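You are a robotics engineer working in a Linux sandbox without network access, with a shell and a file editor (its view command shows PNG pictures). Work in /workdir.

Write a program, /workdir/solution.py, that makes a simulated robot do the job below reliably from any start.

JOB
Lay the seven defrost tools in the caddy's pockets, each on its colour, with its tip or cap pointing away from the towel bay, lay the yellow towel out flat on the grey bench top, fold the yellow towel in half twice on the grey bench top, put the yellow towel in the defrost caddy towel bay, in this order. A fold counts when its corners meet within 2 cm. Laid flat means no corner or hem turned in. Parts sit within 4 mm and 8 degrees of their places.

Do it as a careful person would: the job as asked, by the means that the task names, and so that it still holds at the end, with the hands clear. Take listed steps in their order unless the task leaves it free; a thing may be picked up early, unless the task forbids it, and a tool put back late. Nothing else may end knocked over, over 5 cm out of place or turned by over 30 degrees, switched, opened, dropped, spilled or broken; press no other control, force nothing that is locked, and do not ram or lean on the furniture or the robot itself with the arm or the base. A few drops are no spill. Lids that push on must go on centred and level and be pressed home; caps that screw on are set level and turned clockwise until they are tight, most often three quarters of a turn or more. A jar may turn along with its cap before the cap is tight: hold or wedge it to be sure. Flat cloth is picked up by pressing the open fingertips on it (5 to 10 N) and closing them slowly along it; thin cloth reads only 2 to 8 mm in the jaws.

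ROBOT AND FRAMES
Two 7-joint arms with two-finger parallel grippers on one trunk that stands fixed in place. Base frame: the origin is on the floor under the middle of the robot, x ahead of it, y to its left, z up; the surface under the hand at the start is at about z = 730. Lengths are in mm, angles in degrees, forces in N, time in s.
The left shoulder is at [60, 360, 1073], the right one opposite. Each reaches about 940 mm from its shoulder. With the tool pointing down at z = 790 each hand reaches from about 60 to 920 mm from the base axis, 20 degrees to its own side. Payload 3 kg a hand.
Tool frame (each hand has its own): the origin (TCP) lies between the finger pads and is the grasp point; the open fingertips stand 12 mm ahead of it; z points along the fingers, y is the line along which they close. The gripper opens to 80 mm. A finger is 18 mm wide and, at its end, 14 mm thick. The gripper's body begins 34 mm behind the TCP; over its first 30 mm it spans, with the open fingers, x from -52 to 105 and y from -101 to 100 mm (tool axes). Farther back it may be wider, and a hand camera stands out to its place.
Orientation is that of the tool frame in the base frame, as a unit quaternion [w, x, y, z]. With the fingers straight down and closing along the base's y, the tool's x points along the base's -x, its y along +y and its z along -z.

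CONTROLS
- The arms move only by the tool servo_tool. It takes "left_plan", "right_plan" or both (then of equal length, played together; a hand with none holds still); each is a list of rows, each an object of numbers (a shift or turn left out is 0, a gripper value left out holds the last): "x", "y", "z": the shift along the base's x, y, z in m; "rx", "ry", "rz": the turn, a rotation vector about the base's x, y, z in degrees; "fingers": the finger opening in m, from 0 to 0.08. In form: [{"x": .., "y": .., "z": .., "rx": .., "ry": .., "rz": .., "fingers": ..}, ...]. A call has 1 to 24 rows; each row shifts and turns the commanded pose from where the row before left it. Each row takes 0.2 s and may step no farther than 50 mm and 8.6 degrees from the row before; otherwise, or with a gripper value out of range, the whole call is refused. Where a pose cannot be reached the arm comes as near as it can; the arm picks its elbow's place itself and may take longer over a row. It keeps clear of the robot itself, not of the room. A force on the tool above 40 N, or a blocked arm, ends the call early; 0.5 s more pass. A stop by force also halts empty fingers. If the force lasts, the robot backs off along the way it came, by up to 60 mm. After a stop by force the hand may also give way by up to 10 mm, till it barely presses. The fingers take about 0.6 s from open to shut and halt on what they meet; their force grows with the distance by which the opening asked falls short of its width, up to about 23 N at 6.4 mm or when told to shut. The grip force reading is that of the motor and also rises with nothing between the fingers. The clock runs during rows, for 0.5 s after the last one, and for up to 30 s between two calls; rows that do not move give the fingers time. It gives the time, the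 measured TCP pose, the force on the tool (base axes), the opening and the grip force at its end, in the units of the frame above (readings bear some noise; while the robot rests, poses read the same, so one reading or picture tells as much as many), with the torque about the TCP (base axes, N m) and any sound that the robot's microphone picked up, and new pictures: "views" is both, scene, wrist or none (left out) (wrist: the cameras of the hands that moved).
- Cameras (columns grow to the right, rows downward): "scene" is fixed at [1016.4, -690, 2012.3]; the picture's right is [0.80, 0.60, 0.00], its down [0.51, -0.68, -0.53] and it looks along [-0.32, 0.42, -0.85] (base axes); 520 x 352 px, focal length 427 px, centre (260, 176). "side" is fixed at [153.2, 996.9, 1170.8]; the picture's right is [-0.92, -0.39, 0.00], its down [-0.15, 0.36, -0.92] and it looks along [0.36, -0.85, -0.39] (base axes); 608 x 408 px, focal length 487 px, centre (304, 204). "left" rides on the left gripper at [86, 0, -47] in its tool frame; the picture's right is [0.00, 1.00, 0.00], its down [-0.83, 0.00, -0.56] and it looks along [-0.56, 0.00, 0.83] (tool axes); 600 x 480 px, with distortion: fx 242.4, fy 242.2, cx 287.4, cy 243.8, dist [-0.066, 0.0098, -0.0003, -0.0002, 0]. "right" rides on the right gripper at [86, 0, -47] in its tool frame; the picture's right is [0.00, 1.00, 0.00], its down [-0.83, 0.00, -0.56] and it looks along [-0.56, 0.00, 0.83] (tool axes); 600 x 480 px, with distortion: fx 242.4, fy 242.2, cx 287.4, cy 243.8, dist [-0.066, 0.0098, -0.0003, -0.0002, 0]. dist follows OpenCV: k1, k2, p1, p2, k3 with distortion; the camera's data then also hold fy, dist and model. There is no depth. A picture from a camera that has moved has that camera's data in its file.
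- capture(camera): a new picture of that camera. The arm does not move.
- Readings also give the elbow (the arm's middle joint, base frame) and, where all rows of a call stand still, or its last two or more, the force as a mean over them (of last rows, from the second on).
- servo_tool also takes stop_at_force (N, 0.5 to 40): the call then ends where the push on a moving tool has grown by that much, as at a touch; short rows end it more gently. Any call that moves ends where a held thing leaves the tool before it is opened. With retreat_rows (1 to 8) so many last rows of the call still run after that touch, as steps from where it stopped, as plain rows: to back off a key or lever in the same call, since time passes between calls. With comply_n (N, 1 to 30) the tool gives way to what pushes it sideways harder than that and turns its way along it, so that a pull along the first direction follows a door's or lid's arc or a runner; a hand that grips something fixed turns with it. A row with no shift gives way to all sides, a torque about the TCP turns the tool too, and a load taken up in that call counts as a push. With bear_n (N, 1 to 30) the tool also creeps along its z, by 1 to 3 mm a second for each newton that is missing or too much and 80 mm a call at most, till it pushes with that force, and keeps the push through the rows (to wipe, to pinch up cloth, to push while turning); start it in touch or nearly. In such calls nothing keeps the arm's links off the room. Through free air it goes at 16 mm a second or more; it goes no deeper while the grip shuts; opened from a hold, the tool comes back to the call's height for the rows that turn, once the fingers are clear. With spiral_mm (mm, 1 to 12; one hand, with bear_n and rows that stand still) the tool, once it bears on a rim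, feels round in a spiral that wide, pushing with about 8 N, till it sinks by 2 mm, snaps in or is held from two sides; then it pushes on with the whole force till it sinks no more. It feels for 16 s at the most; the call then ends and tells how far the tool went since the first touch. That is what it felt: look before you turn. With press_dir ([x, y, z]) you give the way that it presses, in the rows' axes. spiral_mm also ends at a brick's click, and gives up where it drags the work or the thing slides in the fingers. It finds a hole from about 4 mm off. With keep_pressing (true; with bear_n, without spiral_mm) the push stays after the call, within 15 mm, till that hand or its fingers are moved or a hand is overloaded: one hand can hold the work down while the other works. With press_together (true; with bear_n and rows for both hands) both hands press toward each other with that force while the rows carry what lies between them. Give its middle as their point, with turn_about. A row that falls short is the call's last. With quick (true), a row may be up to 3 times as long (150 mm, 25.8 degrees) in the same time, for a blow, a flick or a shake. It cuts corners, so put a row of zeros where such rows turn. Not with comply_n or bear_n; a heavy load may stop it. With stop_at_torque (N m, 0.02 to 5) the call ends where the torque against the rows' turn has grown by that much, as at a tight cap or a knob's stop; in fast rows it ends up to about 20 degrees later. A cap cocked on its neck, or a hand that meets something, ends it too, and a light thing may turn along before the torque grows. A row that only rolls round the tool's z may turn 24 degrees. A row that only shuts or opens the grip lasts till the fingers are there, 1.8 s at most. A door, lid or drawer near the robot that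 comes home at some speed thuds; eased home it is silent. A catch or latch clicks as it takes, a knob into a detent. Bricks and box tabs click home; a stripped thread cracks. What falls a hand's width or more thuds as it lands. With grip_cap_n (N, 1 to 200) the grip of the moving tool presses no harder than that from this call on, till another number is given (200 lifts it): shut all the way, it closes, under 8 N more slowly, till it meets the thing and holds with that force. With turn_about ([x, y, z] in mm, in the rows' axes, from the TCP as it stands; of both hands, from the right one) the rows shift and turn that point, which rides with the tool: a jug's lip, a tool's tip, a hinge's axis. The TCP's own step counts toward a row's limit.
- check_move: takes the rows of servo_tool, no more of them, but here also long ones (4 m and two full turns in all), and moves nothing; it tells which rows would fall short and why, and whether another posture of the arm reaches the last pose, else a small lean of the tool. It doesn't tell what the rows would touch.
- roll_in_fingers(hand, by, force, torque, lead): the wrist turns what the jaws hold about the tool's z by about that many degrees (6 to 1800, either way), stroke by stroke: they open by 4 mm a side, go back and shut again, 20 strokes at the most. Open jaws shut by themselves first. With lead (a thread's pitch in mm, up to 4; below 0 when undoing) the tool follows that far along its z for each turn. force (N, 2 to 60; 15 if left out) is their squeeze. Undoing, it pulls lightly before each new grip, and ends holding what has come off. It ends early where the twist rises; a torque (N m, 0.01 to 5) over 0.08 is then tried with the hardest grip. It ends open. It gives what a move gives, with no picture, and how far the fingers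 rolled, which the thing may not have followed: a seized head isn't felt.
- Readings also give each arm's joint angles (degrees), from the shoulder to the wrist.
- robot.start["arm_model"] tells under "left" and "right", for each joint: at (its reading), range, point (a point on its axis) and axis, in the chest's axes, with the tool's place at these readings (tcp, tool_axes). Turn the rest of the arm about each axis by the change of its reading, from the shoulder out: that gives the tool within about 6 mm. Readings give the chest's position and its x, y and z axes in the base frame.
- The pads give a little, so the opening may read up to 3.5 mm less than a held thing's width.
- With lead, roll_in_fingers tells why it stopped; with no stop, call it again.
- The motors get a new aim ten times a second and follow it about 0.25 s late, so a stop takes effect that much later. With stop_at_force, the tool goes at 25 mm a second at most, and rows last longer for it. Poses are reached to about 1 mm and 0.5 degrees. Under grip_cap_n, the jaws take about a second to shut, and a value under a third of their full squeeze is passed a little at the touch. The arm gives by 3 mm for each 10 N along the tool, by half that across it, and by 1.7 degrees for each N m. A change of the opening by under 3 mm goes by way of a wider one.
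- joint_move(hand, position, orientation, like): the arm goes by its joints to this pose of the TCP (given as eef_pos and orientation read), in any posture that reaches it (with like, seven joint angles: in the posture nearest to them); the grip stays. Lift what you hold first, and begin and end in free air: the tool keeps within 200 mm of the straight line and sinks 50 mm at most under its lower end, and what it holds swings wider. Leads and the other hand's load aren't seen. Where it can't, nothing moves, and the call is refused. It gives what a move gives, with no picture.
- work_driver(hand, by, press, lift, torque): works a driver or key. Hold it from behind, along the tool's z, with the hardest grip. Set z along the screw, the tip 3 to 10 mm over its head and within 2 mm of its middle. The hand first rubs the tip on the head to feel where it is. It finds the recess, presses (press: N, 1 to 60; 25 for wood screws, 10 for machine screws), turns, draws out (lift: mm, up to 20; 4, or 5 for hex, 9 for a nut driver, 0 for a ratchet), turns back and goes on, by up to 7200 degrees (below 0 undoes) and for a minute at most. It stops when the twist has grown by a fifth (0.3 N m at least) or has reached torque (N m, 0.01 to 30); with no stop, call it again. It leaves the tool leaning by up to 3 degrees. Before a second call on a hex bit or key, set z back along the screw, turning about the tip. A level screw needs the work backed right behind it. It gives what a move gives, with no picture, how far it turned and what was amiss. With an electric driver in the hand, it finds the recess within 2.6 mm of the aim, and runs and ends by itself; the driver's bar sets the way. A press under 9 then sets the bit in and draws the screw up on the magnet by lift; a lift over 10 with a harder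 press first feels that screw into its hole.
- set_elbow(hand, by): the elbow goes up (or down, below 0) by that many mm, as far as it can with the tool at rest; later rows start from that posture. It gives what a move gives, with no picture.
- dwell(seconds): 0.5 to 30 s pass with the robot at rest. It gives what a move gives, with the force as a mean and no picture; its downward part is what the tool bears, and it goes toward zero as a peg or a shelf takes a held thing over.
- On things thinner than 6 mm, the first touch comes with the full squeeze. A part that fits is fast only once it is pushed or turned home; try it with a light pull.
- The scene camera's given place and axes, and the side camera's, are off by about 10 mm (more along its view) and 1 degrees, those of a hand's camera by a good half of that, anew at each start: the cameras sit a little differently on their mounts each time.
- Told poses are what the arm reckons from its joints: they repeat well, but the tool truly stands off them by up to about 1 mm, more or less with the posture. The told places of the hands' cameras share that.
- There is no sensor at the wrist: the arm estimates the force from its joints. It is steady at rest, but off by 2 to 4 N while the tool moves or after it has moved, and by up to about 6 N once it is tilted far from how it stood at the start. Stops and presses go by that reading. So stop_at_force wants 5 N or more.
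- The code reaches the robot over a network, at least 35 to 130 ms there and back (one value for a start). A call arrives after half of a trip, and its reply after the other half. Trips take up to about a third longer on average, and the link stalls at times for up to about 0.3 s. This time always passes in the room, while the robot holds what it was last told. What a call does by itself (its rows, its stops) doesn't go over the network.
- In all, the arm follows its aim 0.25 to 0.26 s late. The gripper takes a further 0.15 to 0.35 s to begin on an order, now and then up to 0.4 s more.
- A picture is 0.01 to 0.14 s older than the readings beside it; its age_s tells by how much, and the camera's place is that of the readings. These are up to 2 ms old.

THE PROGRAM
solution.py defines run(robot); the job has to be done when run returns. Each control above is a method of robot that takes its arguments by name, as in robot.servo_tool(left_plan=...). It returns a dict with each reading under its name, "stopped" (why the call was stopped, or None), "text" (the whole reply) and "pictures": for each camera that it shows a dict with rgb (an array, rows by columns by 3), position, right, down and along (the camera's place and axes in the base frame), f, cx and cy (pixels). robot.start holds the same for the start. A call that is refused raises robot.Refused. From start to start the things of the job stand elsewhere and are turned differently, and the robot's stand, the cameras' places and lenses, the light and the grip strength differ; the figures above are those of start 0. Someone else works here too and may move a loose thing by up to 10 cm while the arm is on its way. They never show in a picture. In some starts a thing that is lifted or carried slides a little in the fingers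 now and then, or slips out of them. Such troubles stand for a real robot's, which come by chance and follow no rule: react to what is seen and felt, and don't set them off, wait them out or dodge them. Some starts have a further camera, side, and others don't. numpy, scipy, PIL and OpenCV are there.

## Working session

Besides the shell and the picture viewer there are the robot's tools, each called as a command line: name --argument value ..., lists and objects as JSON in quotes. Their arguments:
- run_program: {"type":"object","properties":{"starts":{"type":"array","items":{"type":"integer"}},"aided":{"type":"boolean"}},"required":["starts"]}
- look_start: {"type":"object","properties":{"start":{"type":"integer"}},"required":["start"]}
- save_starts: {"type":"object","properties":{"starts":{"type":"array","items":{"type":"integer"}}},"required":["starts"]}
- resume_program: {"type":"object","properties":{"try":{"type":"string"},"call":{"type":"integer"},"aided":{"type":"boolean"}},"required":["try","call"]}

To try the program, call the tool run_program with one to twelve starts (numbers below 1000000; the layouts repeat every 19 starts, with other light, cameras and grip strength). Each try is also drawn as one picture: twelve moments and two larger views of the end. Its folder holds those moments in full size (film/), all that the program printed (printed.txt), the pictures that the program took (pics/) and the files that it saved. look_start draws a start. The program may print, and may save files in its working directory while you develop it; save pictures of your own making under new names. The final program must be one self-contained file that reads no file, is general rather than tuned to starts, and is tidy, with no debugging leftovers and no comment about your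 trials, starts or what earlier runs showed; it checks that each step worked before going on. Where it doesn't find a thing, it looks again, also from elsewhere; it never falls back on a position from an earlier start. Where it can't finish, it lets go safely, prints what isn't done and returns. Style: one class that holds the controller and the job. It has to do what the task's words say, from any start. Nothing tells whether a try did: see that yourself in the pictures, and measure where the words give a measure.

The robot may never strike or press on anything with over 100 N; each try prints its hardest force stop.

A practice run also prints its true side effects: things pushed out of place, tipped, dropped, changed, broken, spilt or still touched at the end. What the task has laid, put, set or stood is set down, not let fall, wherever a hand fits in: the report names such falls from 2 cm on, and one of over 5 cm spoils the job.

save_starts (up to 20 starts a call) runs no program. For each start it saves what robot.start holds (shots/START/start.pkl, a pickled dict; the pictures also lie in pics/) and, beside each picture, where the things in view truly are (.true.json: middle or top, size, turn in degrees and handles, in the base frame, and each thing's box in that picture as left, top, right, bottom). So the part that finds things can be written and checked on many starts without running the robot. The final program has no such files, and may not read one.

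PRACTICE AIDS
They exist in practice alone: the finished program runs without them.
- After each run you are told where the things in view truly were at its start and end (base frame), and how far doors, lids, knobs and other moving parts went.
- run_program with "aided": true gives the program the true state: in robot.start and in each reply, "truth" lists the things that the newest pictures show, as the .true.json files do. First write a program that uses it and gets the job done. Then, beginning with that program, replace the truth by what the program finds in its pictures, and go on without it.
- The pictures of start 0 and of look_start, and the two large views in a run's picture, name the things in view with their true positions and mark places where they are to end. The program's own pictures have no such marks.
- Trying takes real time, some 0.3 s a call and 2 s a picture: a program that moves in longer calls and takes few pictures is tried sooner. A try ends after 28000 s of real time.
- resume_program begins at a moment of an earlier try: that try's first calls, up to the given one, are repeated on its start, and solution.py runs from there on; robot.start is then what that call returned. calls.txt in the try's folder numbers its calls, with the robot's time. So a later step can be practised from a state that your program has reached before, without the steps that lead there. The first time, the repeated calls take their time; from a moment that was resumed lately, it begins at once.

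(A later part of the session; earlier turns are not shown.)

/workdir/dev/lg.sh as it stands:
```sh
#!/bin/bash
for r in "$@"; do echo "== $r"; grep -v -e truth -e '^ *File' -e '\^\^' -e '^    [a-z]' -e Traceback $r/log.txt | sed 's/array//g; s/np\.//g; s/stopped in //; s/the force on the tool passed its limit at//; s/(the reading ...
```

run_program --starts '[88,89,90,91,92,93,94,95,96,97,98,99]' --aided true

```text
start 88: the program ran to its end; ended at 1024 s after 482 calls; force stops 0; side effects: none; picture: runs/052_start88/film.png
truly, at the start (base frame, mm): frost scraper middle [515.0, 365.0, 748.0], turned 0.0 degrees; seal brush middle [305.0, 377.0, 752.0], turned -54.0 degrees; de-icer spray middle [398.0, 365.0, 749.0], turned 0.0 degrees; drain bung middle [624.0, 488.0, 741.0], turned -102.0 degrees; door wedge middle [463.0, 487.0, 742.0], turned -19.0 degrees; probe thermometer middle [628.0, 365.0, 748.0], turned 0.0 degrees; seal wax stick middle [564.0, 315.0, 748.0], turned -4.0 degrees; yellow towel middle [618.0, -425.0, 756.0], its own corners [[542.0, -354.0, 736.0], [622.0, -443.0, 733.0], [680.0, -541.0, 733.0], [560.0, -384.0, 758.0]], 21% lying open; grey bench top top [675.0, -325.0, 730.0], turned -90.0 degrees; defrost caddy towel bay top [413.0, 120.0, 734.0], turned -90.0 degrees; defrost caddy middle [485.0, 120.0, 742.0], turned -90.0 degrees; leaflet middle [826.0, 126.0, 863.0], turned -82.0 degrees; tool board middle [485.0, 365.0, 734.0], turned -90.0 degrees
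truly, at the end (base frame, mm): frost scraper middle [515.0, 365.0, 748.0], turned 0.0 degrees; seal brush middle [305.0, 377.0, 752.0], turned -54.0 degrees; de-icer spray middle [398.0, 365.0, 749.0], turned 0.0 degrees; drain bung middle [624.0, 488.0, 741.0], turned -102.0 degrees; door wedge middle [463.0, 487.0, 742.0], turned -19.0 degrees; probe thermometer middle [628.0, 365.0, 748.0], turned 0.0 degrees; seal wax stick middle [564.0, 315.0, 748.0], turned -4.0 degrees; yellow towel middle [408.0, 124.0, 748.0], its own corners [[481.0, 209.0, 741.0], [474.0, 208.0, 758.0], [475.0, 221.0, 749.0], [474.0, 213.0, 744.0]], 25% lying open; grey bench top top [675.0, -325.0, 730.0], turned -90.0 degrees; defrost caddy towel bay top [413.0, 120.0, 734.0], turned -90.0 degrees; defrost caddy middle [485.0, 120.0, 742.0], turned -90.0 degrees; tool board middle [485.0, 365.0, 734.0], turned -90.0 degrees; leaflet middle [826.0, 126.0, 863.0], turned -82.0 degrees

start 89: the program ran to its end; ended at 889 s after 404 calls; force stops 3, the hardest at 40 N; side effects: none; picture: runs/052_start89/film.png
truly, at the start (base frame, mm): frost scraper middle [614.0, 372.0, 748.0], turned 3.0 degrees; seal brush middle [446.0, 364.0, 753.0], turned 3.0 degrees; de-icer spray middle [485.0, 379.0, 749.0], turned 3.0 degrees; drain bung middle [536.0, 503.0, 741.0], turned -150.0 degrees; door wedge middle [467.0, 521.0, 742.0], turned -139.0 degrees; probe thermometer middle [752.0, 446.0, 748.0], turned -95.0 degrees; seal wax stick middle [646.0, 523.0, 740.0], turned 171.0 degrees; yellow towel middle [733.0, -473.0, 756.0], its own corners [[653.0, -403.0, 736.0], [737.0, -491.0, 733.0], [797.0, -589.0, 733.0], [674.0, -435.0, 761.0]], 22% lying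 open; grey bench top top [775.0, -325.0, 730.0], turned -90.0 degrees; defrost caddy towel bay top [513.0, 120.0, 734.0], turned -90.0 degrees; defrost caddy middle [585.0, 120.0, 742.0], turned -90.0 degrees; tool board middle [585.0, 371.0, 734.0], turned -87.0 degrees
truly, at the end (base frame, mm): frost scraper middle [614.0, 372.0, 748.0], turned 3.0 degrees; seal brush middle [446.0, 364.0, 753.0], turned 3.0 degrees; de-icer spray middle [485.0, 379.0, 749.0], turned 3.0 degrees; drain bung middle [536.0, 503.0, 741.0], turned -150.0 degrees; door wedge middle [467.0, 521.0, 742.0], turned -139.0 degrees; probe thermometer middle [752.0, 446.0, 748.0], turned -95.0 degrees; seal wax stick middle [646.0, 523.0, 740.0], turned 171.0 degrees; yellow towel middle [512.0, 120.0, 749.0], its own corners [[571.0, 223.0, 746.0], [566.0, 217.0, 741.0], [574.0, 209.0, 737.0], [577.0, 212.0, 756.0]], 24% lying open; grey bench top top [775.0, -325.0, 730.0], turned -90.0 degrees; defrost caddy towel bay top [513.0, 120.0, 734.0], turned -90.0 degrees; defrost caddy middle [585.0, 120.0, 742.0], turned -90.0 degrees; tool board middle [585.0, 371.0, 734.0], turned -87.0 degrees; leaflet middle [922.0, 129.0, 863.0], turned -104.0 degrees

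start 90: the program ran to its end; ended at 1168 s after 509 calls; force stops 3, the hardest at 40 N; side effects: none; picture: runs/052_start90/film.png
truly, at the start (base frame, mm): frost scraper middle [592.0, 561.0, 740.0], turned 80.0 degrees; seal brush middle [323.0, 454.0, 739.0], turned -9.0 degrees; de-icer spray middle [425.0, 446.0, 749.0], turned 6.0 degrees; drain bung middle [594.0, 480.0, 749.0], turned 92.0 degrees; door wedge middle [518.0, 450.0, 750.0], turned 103.0 degrees; probe thermometer middle [678.0, 415.0, 748.0], turned 0.0 degrees; seal wax stick middle [522.0, 344.0, 748.0], turned 111.0 degrees; yellow towel middle [626.0, -360.0, 759.0], its own corners [[562.0, -278.0, 736.0], [634.0, -383.0, 733.0], [691.0, -468.0, 733.0], [564.0, -316.0, 760.0]], 19% lying open; grey bench top top [725.0, -275.0, 730.0], turned -90.0 degrees; defrost caddy towel bay top [463.0, 170.0, 734.0], turned -90.0 degrees; defrost caddy middle [535.0, 170.0, 742.0], turned -90.0 degrees; tool board middle [535.0, 415.0, 734.0], turned -90.0 degrees; leaflet middle [864.0, 146.0, 863.0], turned -102.0 degrees
truly, at the end (base frame, mm): frost scraper middle [592.0, 561.0, 740.0], turned 80.0 degrees; seal brush middle [323.0, 454.0, 739.0], turned -9.0 degrees; de-icer spray middle [425.0, 446.0, 749.0], turned 6.0 degrees; drain bung middle [594.0, 480.0, 749.0], turned 92.0 degrees; door wedge middle [518.0, 450.0, 750.0], turned 103.0 degrees; probe thermometer middle [678.0, 415.0, 748.0], turned 0.0 degrees; seal wax stick middle [522.0, 344.0, 748.0], turned 111.0 degrees; yellow towel middle [464.0, 171.0, 749.0], its own corners [[537.0, 254.0, 738.0], [528.0, 262.0, 759.0], [531.0, 266.0, 749.0], [521.0, 267.0, 743.0]], 25% lying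 open; grey bench top top [725.0, -275.0, 730.0], turned -90.0 degrees; defrost caddy towel bay top [463.0, 170.0, 734.0], turned -90.0 degrees; defrost caddy middle [535.0, 170.0, 742.0], turned -90.0 degrees; tool board middle [535.0, 415.0, 734.0], turned -90.0 degrees; leaflet middle [864.0, 146.0, 863.0], turned -102.0 degrees

start 91: the program ran to its end; ended at 817 s after 363 calls; force stops 2, the hardest at 40 N; side effects: none; picture: runs/052_start91/film.png
truly, at the start (base frame, mm): frost scraper middle [665.0, 415.0, 748.0], turned -4.0 degrees; seal brush middle [496.0, 427.0, 753.0], turned -4.0 degrees; de-icer spray middle [450.0, 423.0, 745.0], turned 173.0 degrees; drain bung middle [599.0, 434.0, 749.0], turned -13.0 degrees; door wedge middle [721.0, 366.0, 750.0], turned -4.0 degrees; probe thermometer middle [661.0, 585.0, 740.0], turned 119.0 degrees; seal wax stick middle [793.0, 517.0, 744.0], turned 177.0 degrees; yellow towel middle [785.0, -393.0, 758.0], its own corners [[714.0, -317.0, 736.0], [793.0, -416.0, 733.0], [859.0, -498.0, 733.0], [722.0, -353.0, 762.0]], 19% lying open; grey bench top top [825.0, -275.0, 730.0], turned -90.0 degrees; defrost caddy towel bay top [563.0, 170.0, 734.0], turned -90.0 degrees; defrost caddy middle [635.0, 170.0, 742.0], turned -90.0 degrees; tool board middle [635.0, 417.0, 734.0], turned -94.0 degrees
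truly, at the end (base frame, mm): frost scraper middle [665.0, 415.0, 748.0], turned -4.0 degrees; seal brush middle [496.0, 427.0, 753.0], turned -4.0 degrees; de-icer spray middle [450.0, 423.0, 745.0], turned 173.0 degrees; drain bung middle [599.0, 434.0, 749.0], turned -13.0 degrees; door wedge middle [721.0, 366.0, 750.0], turned -4.0 degrees; probe thermometer middle [661.0, 585.0, 740.0], turned 119.0 degrees; seal wax stick middle [793.0, 517.0, 744.0], turned 177.0 degrees; yellow towel middle [564.0, 173.0, 748.0], its own corners [[636.0, 260.0, 737.0], [626.0, 260.0, 758.0], [628.0, 272.0, 747.0], [626.0, 271.0, 742.0]], 26% lying open; grey bench top top [825.0, -275.0, 730.0], turned -90.0 degrees; defrost caddy towel bay top [563.0, 170.0, 734.0], turned -90.0 degrees; defrost caddy middle [635.0, 170.0, 742.0], turned -90.0 degrees; tool board middle [635.0, 417.0, 734.0], turned -94.0 degrees; leaflet middle [965.0, 126.0, 863.0], turned -94.0 degrees

start 92: the program ran to its end; ended at 1053 s after 480 calls; force stops 0; side effects: none; picture: runs/052_start92/film.png
truly, at the start (base frame, mm): frost scraper middle [721.0, 576.0, 740.0], turned 61.0 degrees; seal brush middle [593.0, 383.0, 753.0], turned -1.0 degrees; de-icer spray middle [446.0, 385.0, 749.0], turned -31.0 degrees; drain bung middle [670.0, 385.0, 749.0], turned 129.0 degrees; door wedge middle [507.0, 520.0, 745.0], turned 44.0 degrees; probe thermometer middle [678.0, 463.0, 748.0], turned 96.0 degrees; seal wax stick middle [553.0, 415.0, 748.0], turned 0.0 degrees; yellow towel middle [706.0, -321.0, 756.0], its own corners [[613.0, -275.0, 735.0], [716.0, -337.0, 733.0], [795.0, -418.0, 733.0], [633.0, -299.0, 755.0]], 21% lying open; grey bench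 top top [775.0, -275.0, 730.0], turned -90.0 degrees; defrost caddy towel bay top [513.0, 170.0, 734.0], turned -90.0 degrees; defrost caddy middle [585.0, 170.0, 742.0], turned -90.0 degrees; tool board middle [585.0, 415.0, 734.0], turned -90.0 degrees
truly, at the end (base frame, mm): frost scraper middle [721.0, 576.0, 740.0], turned 61.0 degrees; seal brush middle [593.0, 383.0, 753.0], turned -1.0 degrees; de-icer spray middle [446.0, 385.0, 749.0], turned -31.0 degrees; drain bung middle [670.0, 385.0, 749.0], turned 129.0 degrees; door wedge middle [507.0, 520.0, 745.0], turned 44.0 degrees; probe thermometer middle [678.0, 463.0, 748.0], turned 96.0 degrees; seal wax stick middle [553.0, 415.0, 748.0], turned 0.0 degrees; yellow towel middle [550.0, -293.0, 739.0], its own corners [[554.0, -36.0, 740.0], [471.0, -416.0, 741.0], [623.0, -526.0, 737.0], [572.0, -265.0, 733.0]], 47% lying open; grey bench top top [775.0, -275.0, 730.0], turned -90.0 degrees; defrost caddy towel bay top [513.0, 170.0, 734.0], turned -90.0 degrees; tool board middle [585.0, 415.0, 734.0], turned -90.0 degrees

start 93: the program ran to its end; ended at 787 s after 351 calls; force stops 2, the hardest at 40 N; side effects: none; picture: runs/052_start93/film.png
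truly, at the start (base frame, mm): frost scraper middle [615.0, 365.0, 748.0], turned 0.0 degrees; seal brush middle [429.0, 402.0, 753.0], turned 6.0 degrees; de-icer spray middle [493.0, 392.0, 749.0], turned 174.0 degrees; drain bung middle [569.0, 476.0, 740.0], turned -18.0 degrees; door wedge middle [737.0, 524.0, 742.0], turned -180.0 degrees; probe thermometer middle [726.0, 449.0, 746.0], turned 110.0 degrees; seal wax stick middle [381.0, 373.0, 740.0], turned 177.0 degrees; yellow towel middle [798.0, -447.0, 757.0], its own corners [[706.0, -404.0, 735.0], [810.0, -463.0, 733.0], [891.0, -542.0, 733.0], [721.0, -422.0, 752.0]], 21% lying open; grey bench top top [775.0, -325.0, 730.0], turned -90.0 degrees; defrost caddy towel bay top [513.0, 120.0, 734.0], turned -90.0 degrees; defrost caddy middle [585.0, 120.0, 742.0], turned -90.0 degrees; tool board middle [585.0, 365.0, 734.0], turned -90.0 degrees; leaflet middle [932.0, 175.0, 863.0], turned -79.0 degrees
truly, at the end (base frame, mm): frost scraper middle [615.0, 365.0, 748.0], turned 0.0 degrees; seal brush middle [429.0, 402.0, 753.0], turned 6.0 degrees; de-icer spray middle [493.0, 392.0, 749.0], turned 174.0 degrees; drain bung middle [569.0, 476.0, 740.0], turned -18.0 degrees; door wedge middle [737.0, 524.0, 742.0], turned -180.0 degrees; probe thermometer middle [726.0, 449.0, 746.0], turned 110.0 degrees; seal wax stick middle [381.0, 373.0, 740.0], turned 177.0 degrees; yellow towel middle [517.0, 121.0, 748.0], its own corners [[589.0, 210.0, 754.0], [574.0, 212.0, 737.0], [574.0, 219.0, 742.0], [585.0, 218.0, 748.0]], 25% lying open; grey bench top top [775.0, -325.0, 730.0], turned -90.0 degrees; defrost caddy towel bay top [513.0, 120.0, 734.0], turned -90.0 degrees; defrost caddy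 middle [585.0, 120.0, 742.0], turned -90.0 degrees; tool board middle [585.0, 365.0, 734.0], turned -90.0 degrees; leaflet middle [932.0, 175.0, 863.0], turned -79.0 degrees; picking board middle [850.0, 300.0, 467.0], turned -90.0 degrees

start 94: the program ran to its end; ended at 1047 s after 472 calls; force stops 1, the hardest at 40 N; side effects: none; picture: runs/052_start94/film.png
truly, at the start (base frame, mm): frost scraper middle [649.0, 404.0, 748.0], turned 73.0 degrees; seal brush middle [331.0, 458.0, 745.0], turned -2.0 degrees; de-icer spray middle [413.0, 455.0, 749.0], turned -141.0 degrees; drain bung middle [659.0, 499.0, 749.0], turned 27.0 degrees; door wedge middle [583.0, 582.0, 742.0], turned -105.0 degrees; probe thermometer middle [412.0, 618.0, 740.0], turned -76.0 degrees; seal wax stick middle [503.0, 465.0, 748.0], turned 0.0 degrees; yellow towel middle [718.0, -285.0, 758.0], its own corners [[677.0, -190.0, 736.0], [720.0, -312.0, 733.0], [732.0, -424.0, 733.0], [674.0, -233.0, 758.0]], 20% lying open; grey bench top top [725.0, -225.0, 730.0], turned -90.0 degrees; defrost caddy towel bay top [463.0, 220.0, 734.0], turned -90.0 degrees; tool board middle [535.0, 465.0, 734.0], turned -90.0 degrees; defrost caddy middle [535.0, 220.0, 742.0], turned -90.0 degrees
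truly, at the end (base frame, mm): frost scraper middle [649.0, 404.0, 748.0], turned 73.0 degrees; seal brush middle [331.0, 458.0, 745.0], turned -2.0 degrees; de-icer spray middle [413.0, 455.0, 749.0], turned -141.0 degrees; drain bung middle [659.0, 499.0, 749.0], turned 27.0 degrees; door wedge middle [583.0, 582.0, 742.0], turned -105.0 degrees; probe thermometer middle [412.0, 618.0, 740.0], turned -76.0 degrees; seal wax stick middle [503.0, 465.0, 748.0], turned 0.0 degrees; yellow towel middle [525.0, -242.0, 737.0], its own corners [[610.0, -2.0, 737.0], [408.0, -323.0, 743.0], [625.0, -407.0, 736.0], [363.0, -140.0, 733.0]], 58% lying open; grey bench top top [725.0, -225.0, 730.0], turned -90.0 degrees; defrost caddy towel bay top [463.0, 220.0, 734.0], turned -90.0 degrees; tool board middle [535.0, 465.0, 734.0], turned -90.0 degrees; defrost caddy middle [535.0, 220.0, 742.0], turned -90.0 degrees

start 95: the program ran to its end; ended at 1026 s after 451 calls; force stops 5, the hardest at 40 N; side effects: none; picture: runs/052_start95/film.png
truly, at the start (base frame, mm): frost scraper middle [599.0, 486.0, 748.0], turned -26.0 degrees; seal brush middle [326.0, 402.0, 739.0], turned 167.0 degrees; de-icer spray middle [448.0, 415.0, 749.0], turned 0.0 degrees; drain bung middle [346.0, 532.0, 741.0], turned 14.0 degrees; door wedge middle [517.0, 375.0, 750.0], turned 163.0 degrees; probe thermometer middle [678.0, 415.0, 748.0], turned 0.0 degrees; seal wax stick middle [502.0, 492.0, 748.0], turned 165.0 degrees; yellow towel middle [744.0, -425.0, 758.0], its own corners [[692.0, -334.0, 736.0], [745.0, -450.0, 733.0], [787.0, -548.0, 733.0], [691.0, -367.0, 760.0]], 19% lying open; grey bench top top [725.0, -275.0, 730.0], turned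 -90.0 degrees; defrost caddy towel bay top [463.0, 170.0, 734.0], turned -90.0 degrees; leaflet middle [843.0, 115.0, 863.0], turned -90.0 degrees; defrost caddy middle [535.0, 170.0, 742.0], turned -90.0 degrees; tool board middle [535.0, 415.0, 734.0], turned -90.0 degrees
truly, at the end (base frame, mm): frost scraper middle [599.0, 486.0, 748.0], turned -26.0 degrees; seal brush middle [326.0, 402.0, 739.0], turned 167.0 degrees; de-icer spray middle [448.0, 415.0, 749.0], turned 0.0 degrees; drain bung middle [346.0, 532.0, 741.0], turned 14.0 degrees; door wedge middle [517.0, 375.0, 750.0], turned 163.0 degrees; probe thermometer middle [678.0, 415.0, 748.0], turned 0.0 degrees; seal wax stick middle [502.0, 492.0, 748.0], turned 165.0 degrees; yellow towel middle [458.0, 172.0, 749.0], its own corners [[528.0, 261.0, 743.0], [530.0, 268.0, 750.0], [525.0, 260.0, 755.0], [530.0, 252.0, 737.0]], 25% lying open; grey bench top top [725.0, -275.0, 730.0], turned -90.0 degrees; defrost caddy towel bay top [463.0, 170.0, 734.0], turned -90.0 degrees; defrost caddy middle [535.0, 170.0, 742.0], turned -90.0 degrees; tool board middle [535.0, 415.0, 734.0], turned -90.0 degrees; leaflet middle [843.0, 115.0, 863.0], turned -90.0 degrees; picking board middle [800.0, 350.0, 467.0], turned -90.0 degrees

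start 96: the program ran to its end; ended at 792 s after 351 calls; force stops 1, the hardest at 40 N; side effects: none; picture: runs/052_start96/film.png
truly, at the start (base frame, mm): frost scraper middle [565.0, 415.0, 748.0], turned 0.0 degrees; seal brush middle [334.0, 398.0, 748.0], turned 21.0 degrees; de-icer spray middle [448.0, 415.0, 749.0], turned 0.0 degrees; drain bung middle [637.0, 568.0, 741.0], turned -31.0 degrees; door wedge middle [625.0, 370.0, 750.0], turned 0.0 degrees; probe thermometer middle [678.0, 415.0, 748.0], turned 0.0 degrees; seal wax stick middle [503.0, 530.0, 740.0], turned 100.0 degrees; yellow towel middle [694.0, -405.0, 755.0], its own corners [[593.0, -375.0, 739.0], [705.0, -418.0, 733.0], [794.0, -495.0, 733.0], [617.0, -382.0, 749.0]], 22% lying open; grey bench top top [725.0, -275.0, 730.0], turned -90.0 degrees; defrost caddy towel bay top [463.0, 170.0, 734.0], turned -90.0 degrees; defrost caddy middle [535.0, 170.0, 742.0], turned -90.0 degrees; tool board middle [535.0, 415.0, 734.0], turned -90.0 degrees
truly, at the end (base frame, mm): frost scraper middle [565.0, 415.0, 748.0], turned 0.0 degrees; seal brush middle [334.0, 398.0, 748.0], turned 21.0 degrees; de-icer spray middle [448.0, 415.0, 749.0], turned 0.0 degrees; drain bung middle [637.0, 568.0, 741.0], turned -31.0 degrees; door wedge middle [625.0, 370.0, 750.0], turned 0.0 degrees; probe thermometer middle [678.0, 415.0, 748.0], turned 0.0 degrees; seal wax stick middle [503.0, 530.0, 740.0], turned 100.0 degrees; yellow towel middle [461.0, 172.0, 748.0], its own corners [[531.0, 269.0, 747.0], [525.0, 266.0, 742.0], [534.0, 255.0, 737.0], [524.0, 256.0, 754.0]], 25% lying open; grey bench top top [725.0, -275.0, 730.0], turned -90.0 degrees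; defrost caddy towel bay top [463.0, 170.0, 734.0], turned -90.0 degrees; defrost caddy middle [535.0, 170.0, 742.0], turned -90.0 degrees; tool board middle [535.0, 415.0, 734.0], turned -90.0 degrees; leaflet middle [883.0, 150.0, 863.0], turned -101.0 degrees; picking board middle [800.0, 350.0, 467.0], turned -90.0 degrees

start 97: the program ran to its end; ended at 933 s after 411 calls; force stops 0; side effects: none; picture: runs/052_start97/film.png
truly, at the start (base frame, mm): frost scraper middle [553.0, 418.0, 748.0], turned 2.0 degrees; seal brush middle [384.0, 411.0, 753.0], turned 2.0 degrees; de-icer spray middle [436.0, 413.0, 749.0], turned 2.0 degrees; drain bung middle [625.0, 390.0, 749.0], turned 138.0 degrees; door wedge middle [557.0, 557.0, 742.0], turned 136.0 degrees; probe thermometer middle [398.0, 555.0, 740.0], turned -85.0 degrees; seal wax stick middle [635.0, 485.0, 748.0], turned 68.0 degrees; yellow towel middle [681.0, -336.0, 758.0], its own corners [[629.0, -246.0, 734.0], [684.0, -360.0, 733.0], [724.0, -459.0, 733.0], [626.0, -273.0, 753.0]], 19% lying open; grey bench top top [725.0, -275.0, 730.0], turned -90.0 degrees; defrost caddy towel bay top [463.0, 170.0, 734.0], turned -90.0 degrees; defrost caddy middle [535.0, 170.0, 742.0], turned -90.0 degrees; tool board middle [523.0, 417.0, 734.0], turned -88.0 degrees; leaflet middle [856.0, 184.0, 863.0], turned -96.0 degrees
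truly, at the end (base frame, mm): frost scraper middle [553.0, 418.0, 748.0], turned 2.0 degrees; seal brush middle [384.0, 411.0, 753.0], turned 2.0 degrees; de-icer spray middle [436.0, 413.0, 749.0], turned 2.0 degrees; drain bung middle [625.0, 390.0, 749.0], turned 138.0 degrees; door wedge middle [557.0, 557.0, 742.0], turned 136.0 degrees; probe thermometer middle [398.0, 555.0, 740.0], turned -85.0 degrees; seal wax stick middle [635.0, 485.0, 748.0], turned 68.0 degrees; yellow towel middle [459.0, 171.0, 749.0], its own corners [[524.0, 272.0, 747.0], [518.0, 265.0, 742.0], [526.0, 262.0, 737.0], [527.0, 259.0, 755.0]], 25% lying open; grey bench top top [725.0, -275.0, 730.0], turned -90.0 degrees; defrost caddy towel bay top [463.0, 170.0, 734.0], turned -90.0 degrees; defrost caddy middle [535.0, 170.0, 742.0], turned -90.0 degrees; tool board middle [523.0, 417.0, 734.0], turned -88.0 degrees; leaflet middle [856.0, 184.0, 863.0], turned -96.0 degrees; picking board middle [800.0, 350.0, 467.0], turned -90.0 degrees

start 98: the program ran to its end; ended at 1103 s after 479 calls; force stops 3, the hardest at 40 N; side effects: none; picture: runs/052_start98/film.png
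truly, at the start (base frame, mm): frost scraper middle [665.0, 415.0, 748.0], turned 0.0 degrees; seal brush middle [488.0, 460.0, 753.0], turned -112.0 degrees; de-icer spray middle [583.0, 536.0, 745.0], turned 7.0 degrees; drain bung middle [745.0, 564.0, 741.0], turned -163.0 degrees; door wedge middle [684.0, 539.0, 742.0], turned -11.0 degrees; probe thermometer middle [778.0, 415.0, 748.0], turned 0.0 degrees; seal wax stick middle [565.0, 396.0, 748.0], turned -84.0 degrees; yellow towel middle [786.0, -356.0, 759.0], its own corners [[733.0, -265.0, 736.0], [789.0, -380.0, 733.0], [832.0, -476.0, 733.0], [734.0, -309.0, 770.0]], 20% lying open; grey bench top top [825.0, -275.0, 730.0], turned -90.0 degrees; defrost caddy towel bay top [563.0, 170.0, 734.0], turned -90.0 degrees; defrost caddy middle [635.0, 170.0, 742.0], turned -90.0 degrees; tool board middle [635.0, 415.0, 734.0], turned -90.0 degrees
truly, at the end (base frame, mm): frost scraper middle [665.0, 415.0, 748.0], turned 0.0 degrees; seal brush middle [488.0, 460.0, 753.0], turned -112.0 degrees; de-icer spray middle [583.0, 536.0, 745.0], turned 7.0 degrees; drain bung middle [745.0, 564.0, 741.0], turned -163.0 degrees; door wedge middle [684.0, 539.0, 742.0], turned -11.0 degrees; probe thermometer middle [778.0, 415.0, 748.0], turned 0.0 degrees; seal wax stick middle [565.0, 396.0, 748.0], turned -84.0 degrees; yellow towel middle [604.0, -297.0, 738.0], its own corners [[593.0, -40.0, 746.0], [516.0, -399.0, 733.0], [677.0, -535.0, 735.0], [449.0, -239.0, 734.0]], 53% lying open; grey bench top top [825.0, -275.0, 730.0], turned -90.0 degrees; defrost caddy towel bay top [563.0, 170.0, 734.0], turned -90.0 degrees; tool board middle [635.0, 415.0, 734.0], turned -90.0 degrees

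start 99: the program ran to its end; ended at 926 s after 434 calls; force stops 2, the hardest at 40 N; side effects: none; picture: runs/052_start99/film.png
truly, at the start (base frame, mm): frost scraper middle [664.0, 406.0, 748.0], turned 1.0 degrees; seal brush middle [485.0, 459.0, 753.0], turned -88.0 degrees; de-icer spray middle [560.0, 580.0, 741.0], turned 36.0 degrees; drain bung middle [724.0, 447.0, 749.0], turned 1.0 degrees; door wedge middle [450.0, 406.0, 747.0], turned 141.0 degrees; probe thermometer middle [777.0, 408.0, 748.0], turned 1.0 degrees; seal wax stick middle [602.0, 405.0, 748.0], turned 1.0 degrees; yellow towel middle [850.0, -343.0, 758.0], its own corners [[813.0, -245.0, 736.0], [851.0, -368.0, 733.0], [877.0, -471.0, 734.0], [804.0, -284.0, 762.0]], 19% lying open; grey bench top top [825.0, -275.0, 730.0], turned -90.0 degrees; defrost caddy towel bay top [563.0, 170.0, 734.0], turned -90.0 degrees; defrost caddy middle [635.0, 170.0, 742.0], turned -90.0 degrees; tool board middle [634.0, 406.0, 734.0], turned -89.0 degrees; leaflet middle [996.0, 232.0, 863.0], turned -81.0 degrees
truly, at the end (base frame, mm): frost scraper middle [664.0, 406.0, 748.0], turned 1.0 degrees; seal brush middle [485.0, 459.0, 753.0], turned -88.0 degrees; de-icer spray middle [560.0, 580.0, 741.0], turned 36.0 degrees; drain bung middle [724.0, 447.0, 749.0], turned 1.0 degrees; door wedge middle [450.0, 406.0, 747.0], turned 141.0 degrees; probe thermometer middle [777.0, 408.0, 748.0], turned 1.0 degrees; seal wax stick middle [602.0, 405.0, 748.0], turned 1.0 degrees; yellow towel middle [560.0, 172.0, 750.0], its own corners [[622.0, 265.0, 743.0], [630.0, 268.0, 750.0], [638.0, 252.0, 756.0], [621.0, 260.0, 737.0]], 24% lying open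; grey bench top top [825.0, -275.0, 730.0], turned -90.0 degrees; defrost caddy towel bay top [563.0, 170.0, 734.0], turned -90.0 degrees; defrost caddy middle [635.0, 170.0, 742.0], turned -90.0 degrees; tool board middle [634.0, 406.0, 734.0], turned -89.0 degrees; leaflet middle [996.0, 232.0, 863.0], turned -81.0 degrees; picking board middle [900.0, 350.0, 467.0], turned -90.0 degrees
```

```bash
cd /workdir; for r in runs/052_*; do W=230 dev/lg.sh $r | grep -v -e ' step ' -e 'DRAW' -e SPREAD -e TURN -e 'towel area' -e straighten -e 'shift' -e ' laid' | awk '/FLAT/{p=1} /PACKED|With the/{print; p=0; next} /==|CAL/{print; next} p{print}' | sed 's/^\[[0-9]* c[0-9]* t[0-9]* r\([0-9]*\)\]/\1/; s/(.left., (\[[^]]*\]), -*[0-9]*, \([0-9.]*\), [0-9.]*)/L\1/; s/(.right., (\[[^]]*\]), -*[0-9]*, \([0-9.]*\), [0-9.]*)/R\1/; s/{.*//; s/float64//' | cut -c1-150 | awk '{ if ($2=="pinch") printf "%s ", substr($0,index($0,"] [")+2); else print }' ; done
```

```text
== runs/052_start88
52 CAL [485.82, 120.92, 0.15] 
571 FLAT (([396. , 301.5]), (9.060080858254247))
[L4.9, R4.0] 643 SEEN [406.8 156.8] fault 16 [[-8, 8, 17], [0, 0, 0]]
[R7.4] 710 SEEN [202.6 153.1] fault 11 ('gap 23', [627, -126, 733], [[-3, 8, 9], [2, 10, 17], [-21, 8, 23]])
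[L16.3, R18.4] 822 LANDED [210. 145.5] fault 20 [2.4 1.3] ('gap 27', [492, 200, 737], [[-12, 11, 8], [-5, 14, 16], [-25, 10, 18]])
824 PACKED True
1291 FLAT (([399.9, 299.9]), (11.172404488980742))
[L4.9, R6.1] 1358 SEEN [411.5 151.3] fault 12 [[-5, 6, 12], [4, 13, 10]]
[R11.6] 1411 SEEN [205.1 154.4] fault 9 ('gap 12', [626, -118, 733], [[-3, 6, 5], [-8, 9, 12], [-10, 4, 18]])
[L21.3, R14.6] 1535 LANDED [203. 155.8] fault 21 [-0. 1.1] ('gap 13', [482, 210, 737], [[-10, 8, 5], [-9, 9, 12], [-6, 6, 18]])
1541 PACKED True
2129 FLAT (([400.6, 298.4]), (8.291715664939465))
[L4.8, R4.6] 2210 SEEN [411.2 150.7] fault 10 [[-3, 6, 11], [1, 10, 13]]
[R9.9] 2264 SEEN [208.7 150.1] fault 15 ('gap 12', [632, -127, 736], [[-1, 4, 5], [-5, 11, 9], [-8, 2, 20]])
[L19.9, R16.1] 2381 LANDED [214.5 150. ] fault 31 [-10.3 3.5] ('gap 13', [481, 209, 741], [[-7, 4, 3], [-6, 12, 8], [-7, -1, 17]])
2388 PACKED True
== runs/052_start89
55 CAL [586.0, 119.7, -0.03] 
569 FLAT (([397.3, 297.9]), (7.841199140390219))
[L4.6, R4.9] 639 SEEN [407.7 153.5] fault 13 [[-2, 4, 17], [0, 0, 0]]
[R7.2] 689 SEEN [201.6 155.7] fault 11 ('gap 18', [662, -127, 733], [[1, 3, 8], [12, 4, 16], [-5, -1, 21]])
[L17.1, R15.8] 816 LANDED [208. 150.8] fault 15 [0. 1.5] ('gap 26', [559, 215, 737], [[2, 5, 6], [25, 6, 14], [17, -3, 18]])
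818 PACKED True
1837 FLAT (([399. , 298.5]), (6.723632178152276))
[L4.4, R4.4] 1896 SEEN [417.6 150.9] fault 13 [[-6, 9, 13], [6, 14, 10]]
[R6.5] 1959 SEEN [207.1 156.4] fault 16 ('gap 12', [661, -126, 733], [[-5, 8, 3], [-4, 11, 9], [-7, 8, 21]])
 STOP 391 row 1 (right hand): the held thing left the tool
[L17.3, R13.9] 2088 LANDED [213.6 145.4] fault 15 [-1.9 2.7] ('gap 14', [574, 209, 737], [[-8, 8, 4], [-3, 14, 9], [3, 3, 19]])
2095 PACKED True
== runs/052_start90
55 CAL [536.3, 169.57, 0.08] 
1159 FLAT (([400.3, 300.7]), (13.258396246455284))
[L4.5, R4.5] 1236 SEEN [419.6 150.6] fault 14 [[-7, 6, 18], [5, 12, 15]]
[R7.0] 1280 SEEN [208.1 151.5] fault 9 ('gap 13', [628, -64, 733], [[-1, 7, 6], [2, 11, 12], [-7, 2, 25]])
[L14.4, R16.3] 1404 LANDED [216. 161.3] fault 35 [15.1 -0.1] ('gap 51', [564, 232, 762], [[-31, 30, -22], [-32, 40, -20], [-35, 28, 0]])
With the towel: the towel does not lie within the bay.
2355 FLAT (([400.6, 300.5]), (9.39461421664951))
[L4.2, R4.5] 2423 SEEN [415.5 152.6] fault 15 [[-8, 7, 18], [2, 15, 8]]
[R6.7] 2464 SEEN [204.6 154.6] fault 11 ('gap 13', [627, -75, 733], [[-4, 8, 8], [-1, 11, 14], [-6, 11, 24]])
[L17.3, R15.4] 2569 LANDED [216. 148.5] fault 22 [2.7 2.7] ('gap 21', [537, 254, 738], [[-16, 13, 5], [-6, 12, 11], [-9, 8, 21]])
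2571 PACKED True
== runs/052_start91
55 CAL [635.89, 170.72, -0.0] 
829 FLAT (([403.3, 297. ]), (9.93578583178673))
[L4.4, R4.9] 891 SEEN [408.7 151.3] fault 12 [[8, 0, 15], [0, 0, 0]]
[R8.2] 948 SEEN [209.2 150.6] fault 12 ('gap 19', [713, -83, 733], [[9, -2, 5], [12, 15, 17], [-1, 1, 24]])
[L16.0, R16.1] 1103 LANDED [211.4 140.4] fault 15 [-1.5 0.3] ('gap 17', [622, 258, 737], [[0, 2, 5], [4, 17, 17], [2, 1, 21]])
1106 PACKED True
1787 FLAT (([399.7, 299.4]), (8.805877200907968))
[L4.4, R4.4] 1866 SEEN [417.1 150.3] fault 13 [[-7, 8, 14], [10, 14, 7]]
[R10.6] 1919 SEEN [205.5 153. ] fault 15 ('gap 14', [715, -70, 733], [[-5, 8, 7], [-7, 9, 12], [-13, 4, 22]])
[L18.6, R14.8] 2073 LANDED [215.5 149.4] fault 23 [-0.1 1.8] ('gap 15', [636, 260, 737], [[-10, 11, 5], [-8, 12, 10], [-10, 0, 21]])
2079 PACKED True
== runs/052_start92
53 CAL [585.77, 169.9, 0.06] 
703 FLAT (([399.7, 301.8]), (8.807323165210427))
[L4.4, R4.1] 785 SEEN [413.1 160. ] fault 19 [[0, 6, 10], [0, 0, 0]]
[R6.4] 843 SEEN [202.5 161. ] fault 13 ('gap 18', [662, -72, 733], [[2, 6, 5], [18, 3, 14], [1, 5, 20]])
[L16.1, R14.0] 965 LANDED [209.4 153.4] fault 23 [-3.3 4.6] ('gap 34', [558, 265, 737], [[6, 3, 5], [34, -1, 11], [18, 0, 18]])
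968 PACKED True
1536 FLAT (([400.5, 300. ]), (8.56794084286819))
[L4.1, R4.1] 1593 SEEN [418.5 151.5] fault 12 [[-5, 11, 14], [6, 19, 10]]
[R7.1] 1646 SEEN [203.4 155.8] fault 9 ('gap 17', [665, -75, 733], [[-4, 11, 5], [-5, 10, 11], [-13, 11, 21]])
[L13.6, R13.8] 1795 LANDED [208. 149.9] fault 22 [6.2 6.6] ('gap 23', [593, 252, 737], [[-15, 16, 3], [-9, 11, 8], [-16, 16, 17]])
1797 PACKED True
== runs/052_start93
57 CAL [586.16, 119.74, -0.11] 
704 FLAT (([397.8, 296.7]), (10.356817075352124))
[L4.7, R4.2] 785 SEEN [414.3 147.9] fault 11 [[-5, 0, 20], [4, 6, 13]]
[R9.4] 852 SEEN [204.5 147.6] fault 10 ('gap 15', [666, -124, 733], [[1, 1, 7], [0, 6, 11], [-1, -9, 24]])
[L15.8, R15.4] 973 LANDED [209.9 147. ] fault 18 [1.8 0.6] ('gap 22', [571, 214, 737], [[-2, 4, 6], [5, 8, 11], [11, -13, 22]])
981 PACKED True
1602 FLAT (([399.7, 299.1]), (8.087428725400892))
[L6.2, R4.6] 1674 SEEN [407.6 152.1] fault 11 [[-2, 4, 12], [0, 6, 11]]
[R9.4] 1745 SEEN [201. 150.] fault 8 ('gap 9', [665, -120, 733], [[-1, 3, 5], [0, 4, 11], [0, -5, 19]])
[L18.0, R13.6] 1873 LANDED [203.2 150.4] fault 16 [5.1 0.5] ('gap 17', [574, 212, 737], [[0, 7, 5], [11, 6, 11], [15, -2, 17]])
1879 PACKED True
== runs/052_start94
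58 CAL [535.32, 219.64, -0.14] 
582 FLAT (([397. , 296.5]), (8.583543814778382))
[L4.6, R4.3] 653 SEEN [404.7 147.7] fault 9 [[-1, 3, 13], [-2, 8, 11]]
[R8.9] 705 SEEN [199.5 148.5] fault 10 ('gap 8', [623, -27, 733], [[2, 3, 6], [-3, 4, 12], [1, -3, 20]])
[L17.2, R15.8] 826 LANDED [204. 151.5] fault 18 [ 2.4 -0.3] ('gap 18', [524, 315, 737], [[2, 3, 6], [6, 5, 11], [15, -9, 19]])
829 PACKED True
1558 FLAT (([397.5, 297. ]), (10.748523807192331))
[L4.3, R4.3] 1626 SEEN [415.1 147.7] fault 12 [[-5, 7, 18], [8, 8, 6]]
[R6.6] 1681 SEEN [204.7 149.1] fault 9 ('gap 9', [628, -26, 733], [[-1, 7, 5], [-3, 9, 10], [-6, 0, 17]])
[L15.2, R14.9] 1839 LANDED [229.5 176.5] fault 42 [ 6. -13.1] ('gap 75', [557, 261, 751], [[-46, 53, -14], [-42, 62, -11], [-31, 44, -4]])
With the towel: the corners do not meet after fold 2.
== runs/052_start95
55 CAL [535.21, 170.55, 0.05] 
668 FLAT (([400.5, 300. ]), (7.5))
[L4.8, R4.2] 750 SEEN [408.8 151.5] fault 13 [[-3, 4, 10], [6, 13, 14]]
[R6.8] 814 SEEN [203.7 152.1] fault 8 ('gap 8', [626, -72, 733], [[-2, 3, 5], [-1, 7, 11], [-7, 2, 20]])
[L15.4, R12.0] 893 SEEN [201. 145.] fault 10 ('gap 9', [623, -74, 733], [[-2, 4, 5], [0, 8, 10], [-7, 3, 18]])
 STOP 189 row 1 (left hand): the held thing left the tool
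[L15.2, R14.6] 1028 LANDED [207. 153.4] fault 11 [-9.8 2.7] ('gap 16', [513, 257, 737], [[4, 9, 5], [11, 9, 10], [15, 5, 18]])
1031 PACKED True
2037 FLAT (([400. , 298.5]), (7.07561741839326))
[L4.4, R4.2] 2110 SEEN [412.5 151.5] fault 10 [[-4, 7, 14], [6, 7, 12]]
[R8.4] 2165 SEEN [206.2 151. ] fault 9 ('gap 13', [627, -77, 733], [[-2, 5, 6], [-4, 12, 12], [-7, 0, 18]])
 STOP 418 row 1 (right hand): the held thing left the tool
[L16.4, R12.4] 2285 SEEN [204.1 145.2] fault 10 ('gap 14', [632, -75, 733], [[-2, 6, 6], [-5, 13, 12], [-11, 1, 18]])
[L18.2, R16.0] 2408 LANDED [208.2 146.6] fault 22 [-8.4 -0.4] ('gap 16', [530, 252, 737], [[-2, 9, 6], [0, 16, 13], [-5, 8, 18]])
2414 PACKED True
== runs/052_start96
55 CAL [534.88, 169.36, -0.03] 
585 FLAT (([400.9, 299.1]), (10.157731884637917))
[L4.5, R3.2] 653 SEEN [407.5 152.4] fault 11 [[-3, 2, 14], [-7, 6, 5]]
[R9.6] 714 SEEN [205.2 153.3] fault 12 ('gap 19', [627, -72, 735], [[-1, 0, 8], [-15, 11, 12], [-5, -4, 15]])
[L17.3, R11.8] 799 SEEN [203.7 151.7] fault 16 ('gap 19', [628, -72, 735], [[-1, 1, 7], [-15, 11, 11], [-7, -5, 15]])
[L19.2, R14.7] 920 LANDED [205.5 150. ] fault 20 [-6.9 -1.7] ('gap 17', [526, 260, 738], [[2, 1, 7], [-9, 9, 12], [-1, -6, 16]])
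925 PACKED True
1582 FLAT (([399.1, 297.6]), (8.202579534533019))
[L4.5, R4.2] 1645 SEEN [417.7 149. ] fault 14 [[-5, 10, 16], [7, 11, 10]]
[R6.7] 1715 SEEN [207. 148.5] fault 12 ('gap 15', [629, -72, 733], [[-3, 10, 5], [-6, 14, 10], [-10, 5, 19]])
[L18.2, R15.4] 1848 LANDED [216. 148.5] fault 23 [-4.6 0.6] ('gap 15', [534, 255, 737], [[-9, 11, 5], [-3, 14, 10], [-10, 1, 17]])
1853 PACKED True
== runs/052_start97
56 CAL [534.26, 169.98, 0.01] 
545 FLAT (([403.2, 296.5]), (11.251302440884709))
[L4.4, R4.9] 624 SEEN [408.8 148.8] fault 6 [[-3, 3, 16], [-2, 7, 14]]
[R8.4] 678 SEEN [205.1 150.7] fault 10 ('gap 10', [629, -79, 733], [[-1, 2, 8], [-1, 8, 13], [0, -2, 23]])
[L15.6, R13.7] 823 LANDED [211.7 153.4] fault 18 [-3.1 -1.7] ('gap 17', [534, 259, 737], [[-8, 4, 7], [-1, 9, 12], [3, -8, 22]])
825 PACKED True
1945 FLAT (([406.5, 295.5]), (13.841040740251708))
[L4.2, R4.2] 2027 SEEN [419.1 149.3] fault 11 [[-10, 6, 21], [-1, 10, 14]]
[R10.3] 2083 SEEN [204.3 153.3] fault 11 ('gap 12', [629, -79, 733], [[-4, 7, 4], [-1, 12, 9], [-5, 6, 17]])
 STOP 397 row 1 (right hand): the held thing left the tool
[L14.2, R14.6] 2239 LANDED [214.1 147.3] fault 17 [-7.1 1.4] ('gap 13', [526, 262, 737], [[-8, 3, 5], [-2, 10, 10], [1, -3, 18]])
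2245 PACKED True
== runs/052_start98
55 CAL [636.37, 169.89, -0.05] 
1407 FLAT (([397.5, 303. ]), (9.974716693814011))
[L4.8, R4.1] 1484 SEEN [409.6 155.6] fault 17 [[0, 10, 10], [-17, -19, 2]]
[R6.5] 1535 SEEN [201. 156.] fault 12 ('gap 22', [713, -76, 733], [[0, 10, 7], [12, 5, 12], [-10, 9, 20]])
[L13.6, R14.3]  STOP 314 row 17 (left hand): the arm was blocked (arm near the other arm)
 FAIL left want [648.4 243.9 931. ] at [659.8 108.2 930.7] [0.0, 27.2, 23.4, 106.2, -3.9, 45.7, -66.5] [271.9, 328.0, 1319.0]
 FAIL right want [648.3 117.9 931. ] at [657.3 -15.6 931.8] [31.8, 31.2, -3.8, 96.4, 12.2, 49.4, -69.0] [261.9, -241.0, 1301.1]
 []
With the towel: row 17 (left hand): the arm was blocked (arm near the other arm)
== runs/052_start99
54 CAL [634.84, 169.39, -0.1] 
653 FLAT (([400. , 297.6]), (13.745527461012085))
[L4.2, R5.6] 728 SEEN [408. 154.5] fault 14 [[-1, 6, 13], [15, 9, 1]]
[R6.7] 793 SEEN [203.6 151.3] fault 10 ('gap 18', [712, -82, 733], [[2, 5, 8], [9, 7, 14], [-5, -4, 24]])
 STOP 163 row 1 (right hand): the held thing left the tool
[L16.0, R14.6] 906 LANDED [210.1 142.6] fault 15 [3.6 1. ] ('gap 18', [623, 261, 737], [[4, 6, 7], [12, 12, 13], [0, -2, 23]])
909 PACKED True
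1961 FLAT (([400.2, 298.1]), (7.216218343084014))
[L4.2, R4.2] 2034 SEEN [402.1 150. ] fault 6 [[1, -1, 16], [-1, 5, 13]]
[R8.4] 2088 SEEN [204. 151.5] fault 10 ('gap 16', [710, -76, 733], [[3, -1, 8], [3, 8, 14], [6, -8, 20]])
 STOP 406 row 1 (left hand): the held thing left the tool
[L15.7, R12.0] 2170 SEEN [202.2 150.7] fault 10 ('gap 15', [716, -78, 733], [[4, -1, 7], [4, 8, 13], [6, -7, 20]])
 STOP 423 row 1 (left hand): the held thing left the tool
[L14.0, R16.0] 2278 LANDED [203.4 153. ] fault 16 [-3.4 2.6] ('gap 21', [621, 260, 737], [[1, 5, 6], [9, 8, 13], [17, -8, 19]])
2281 PACKED True
```

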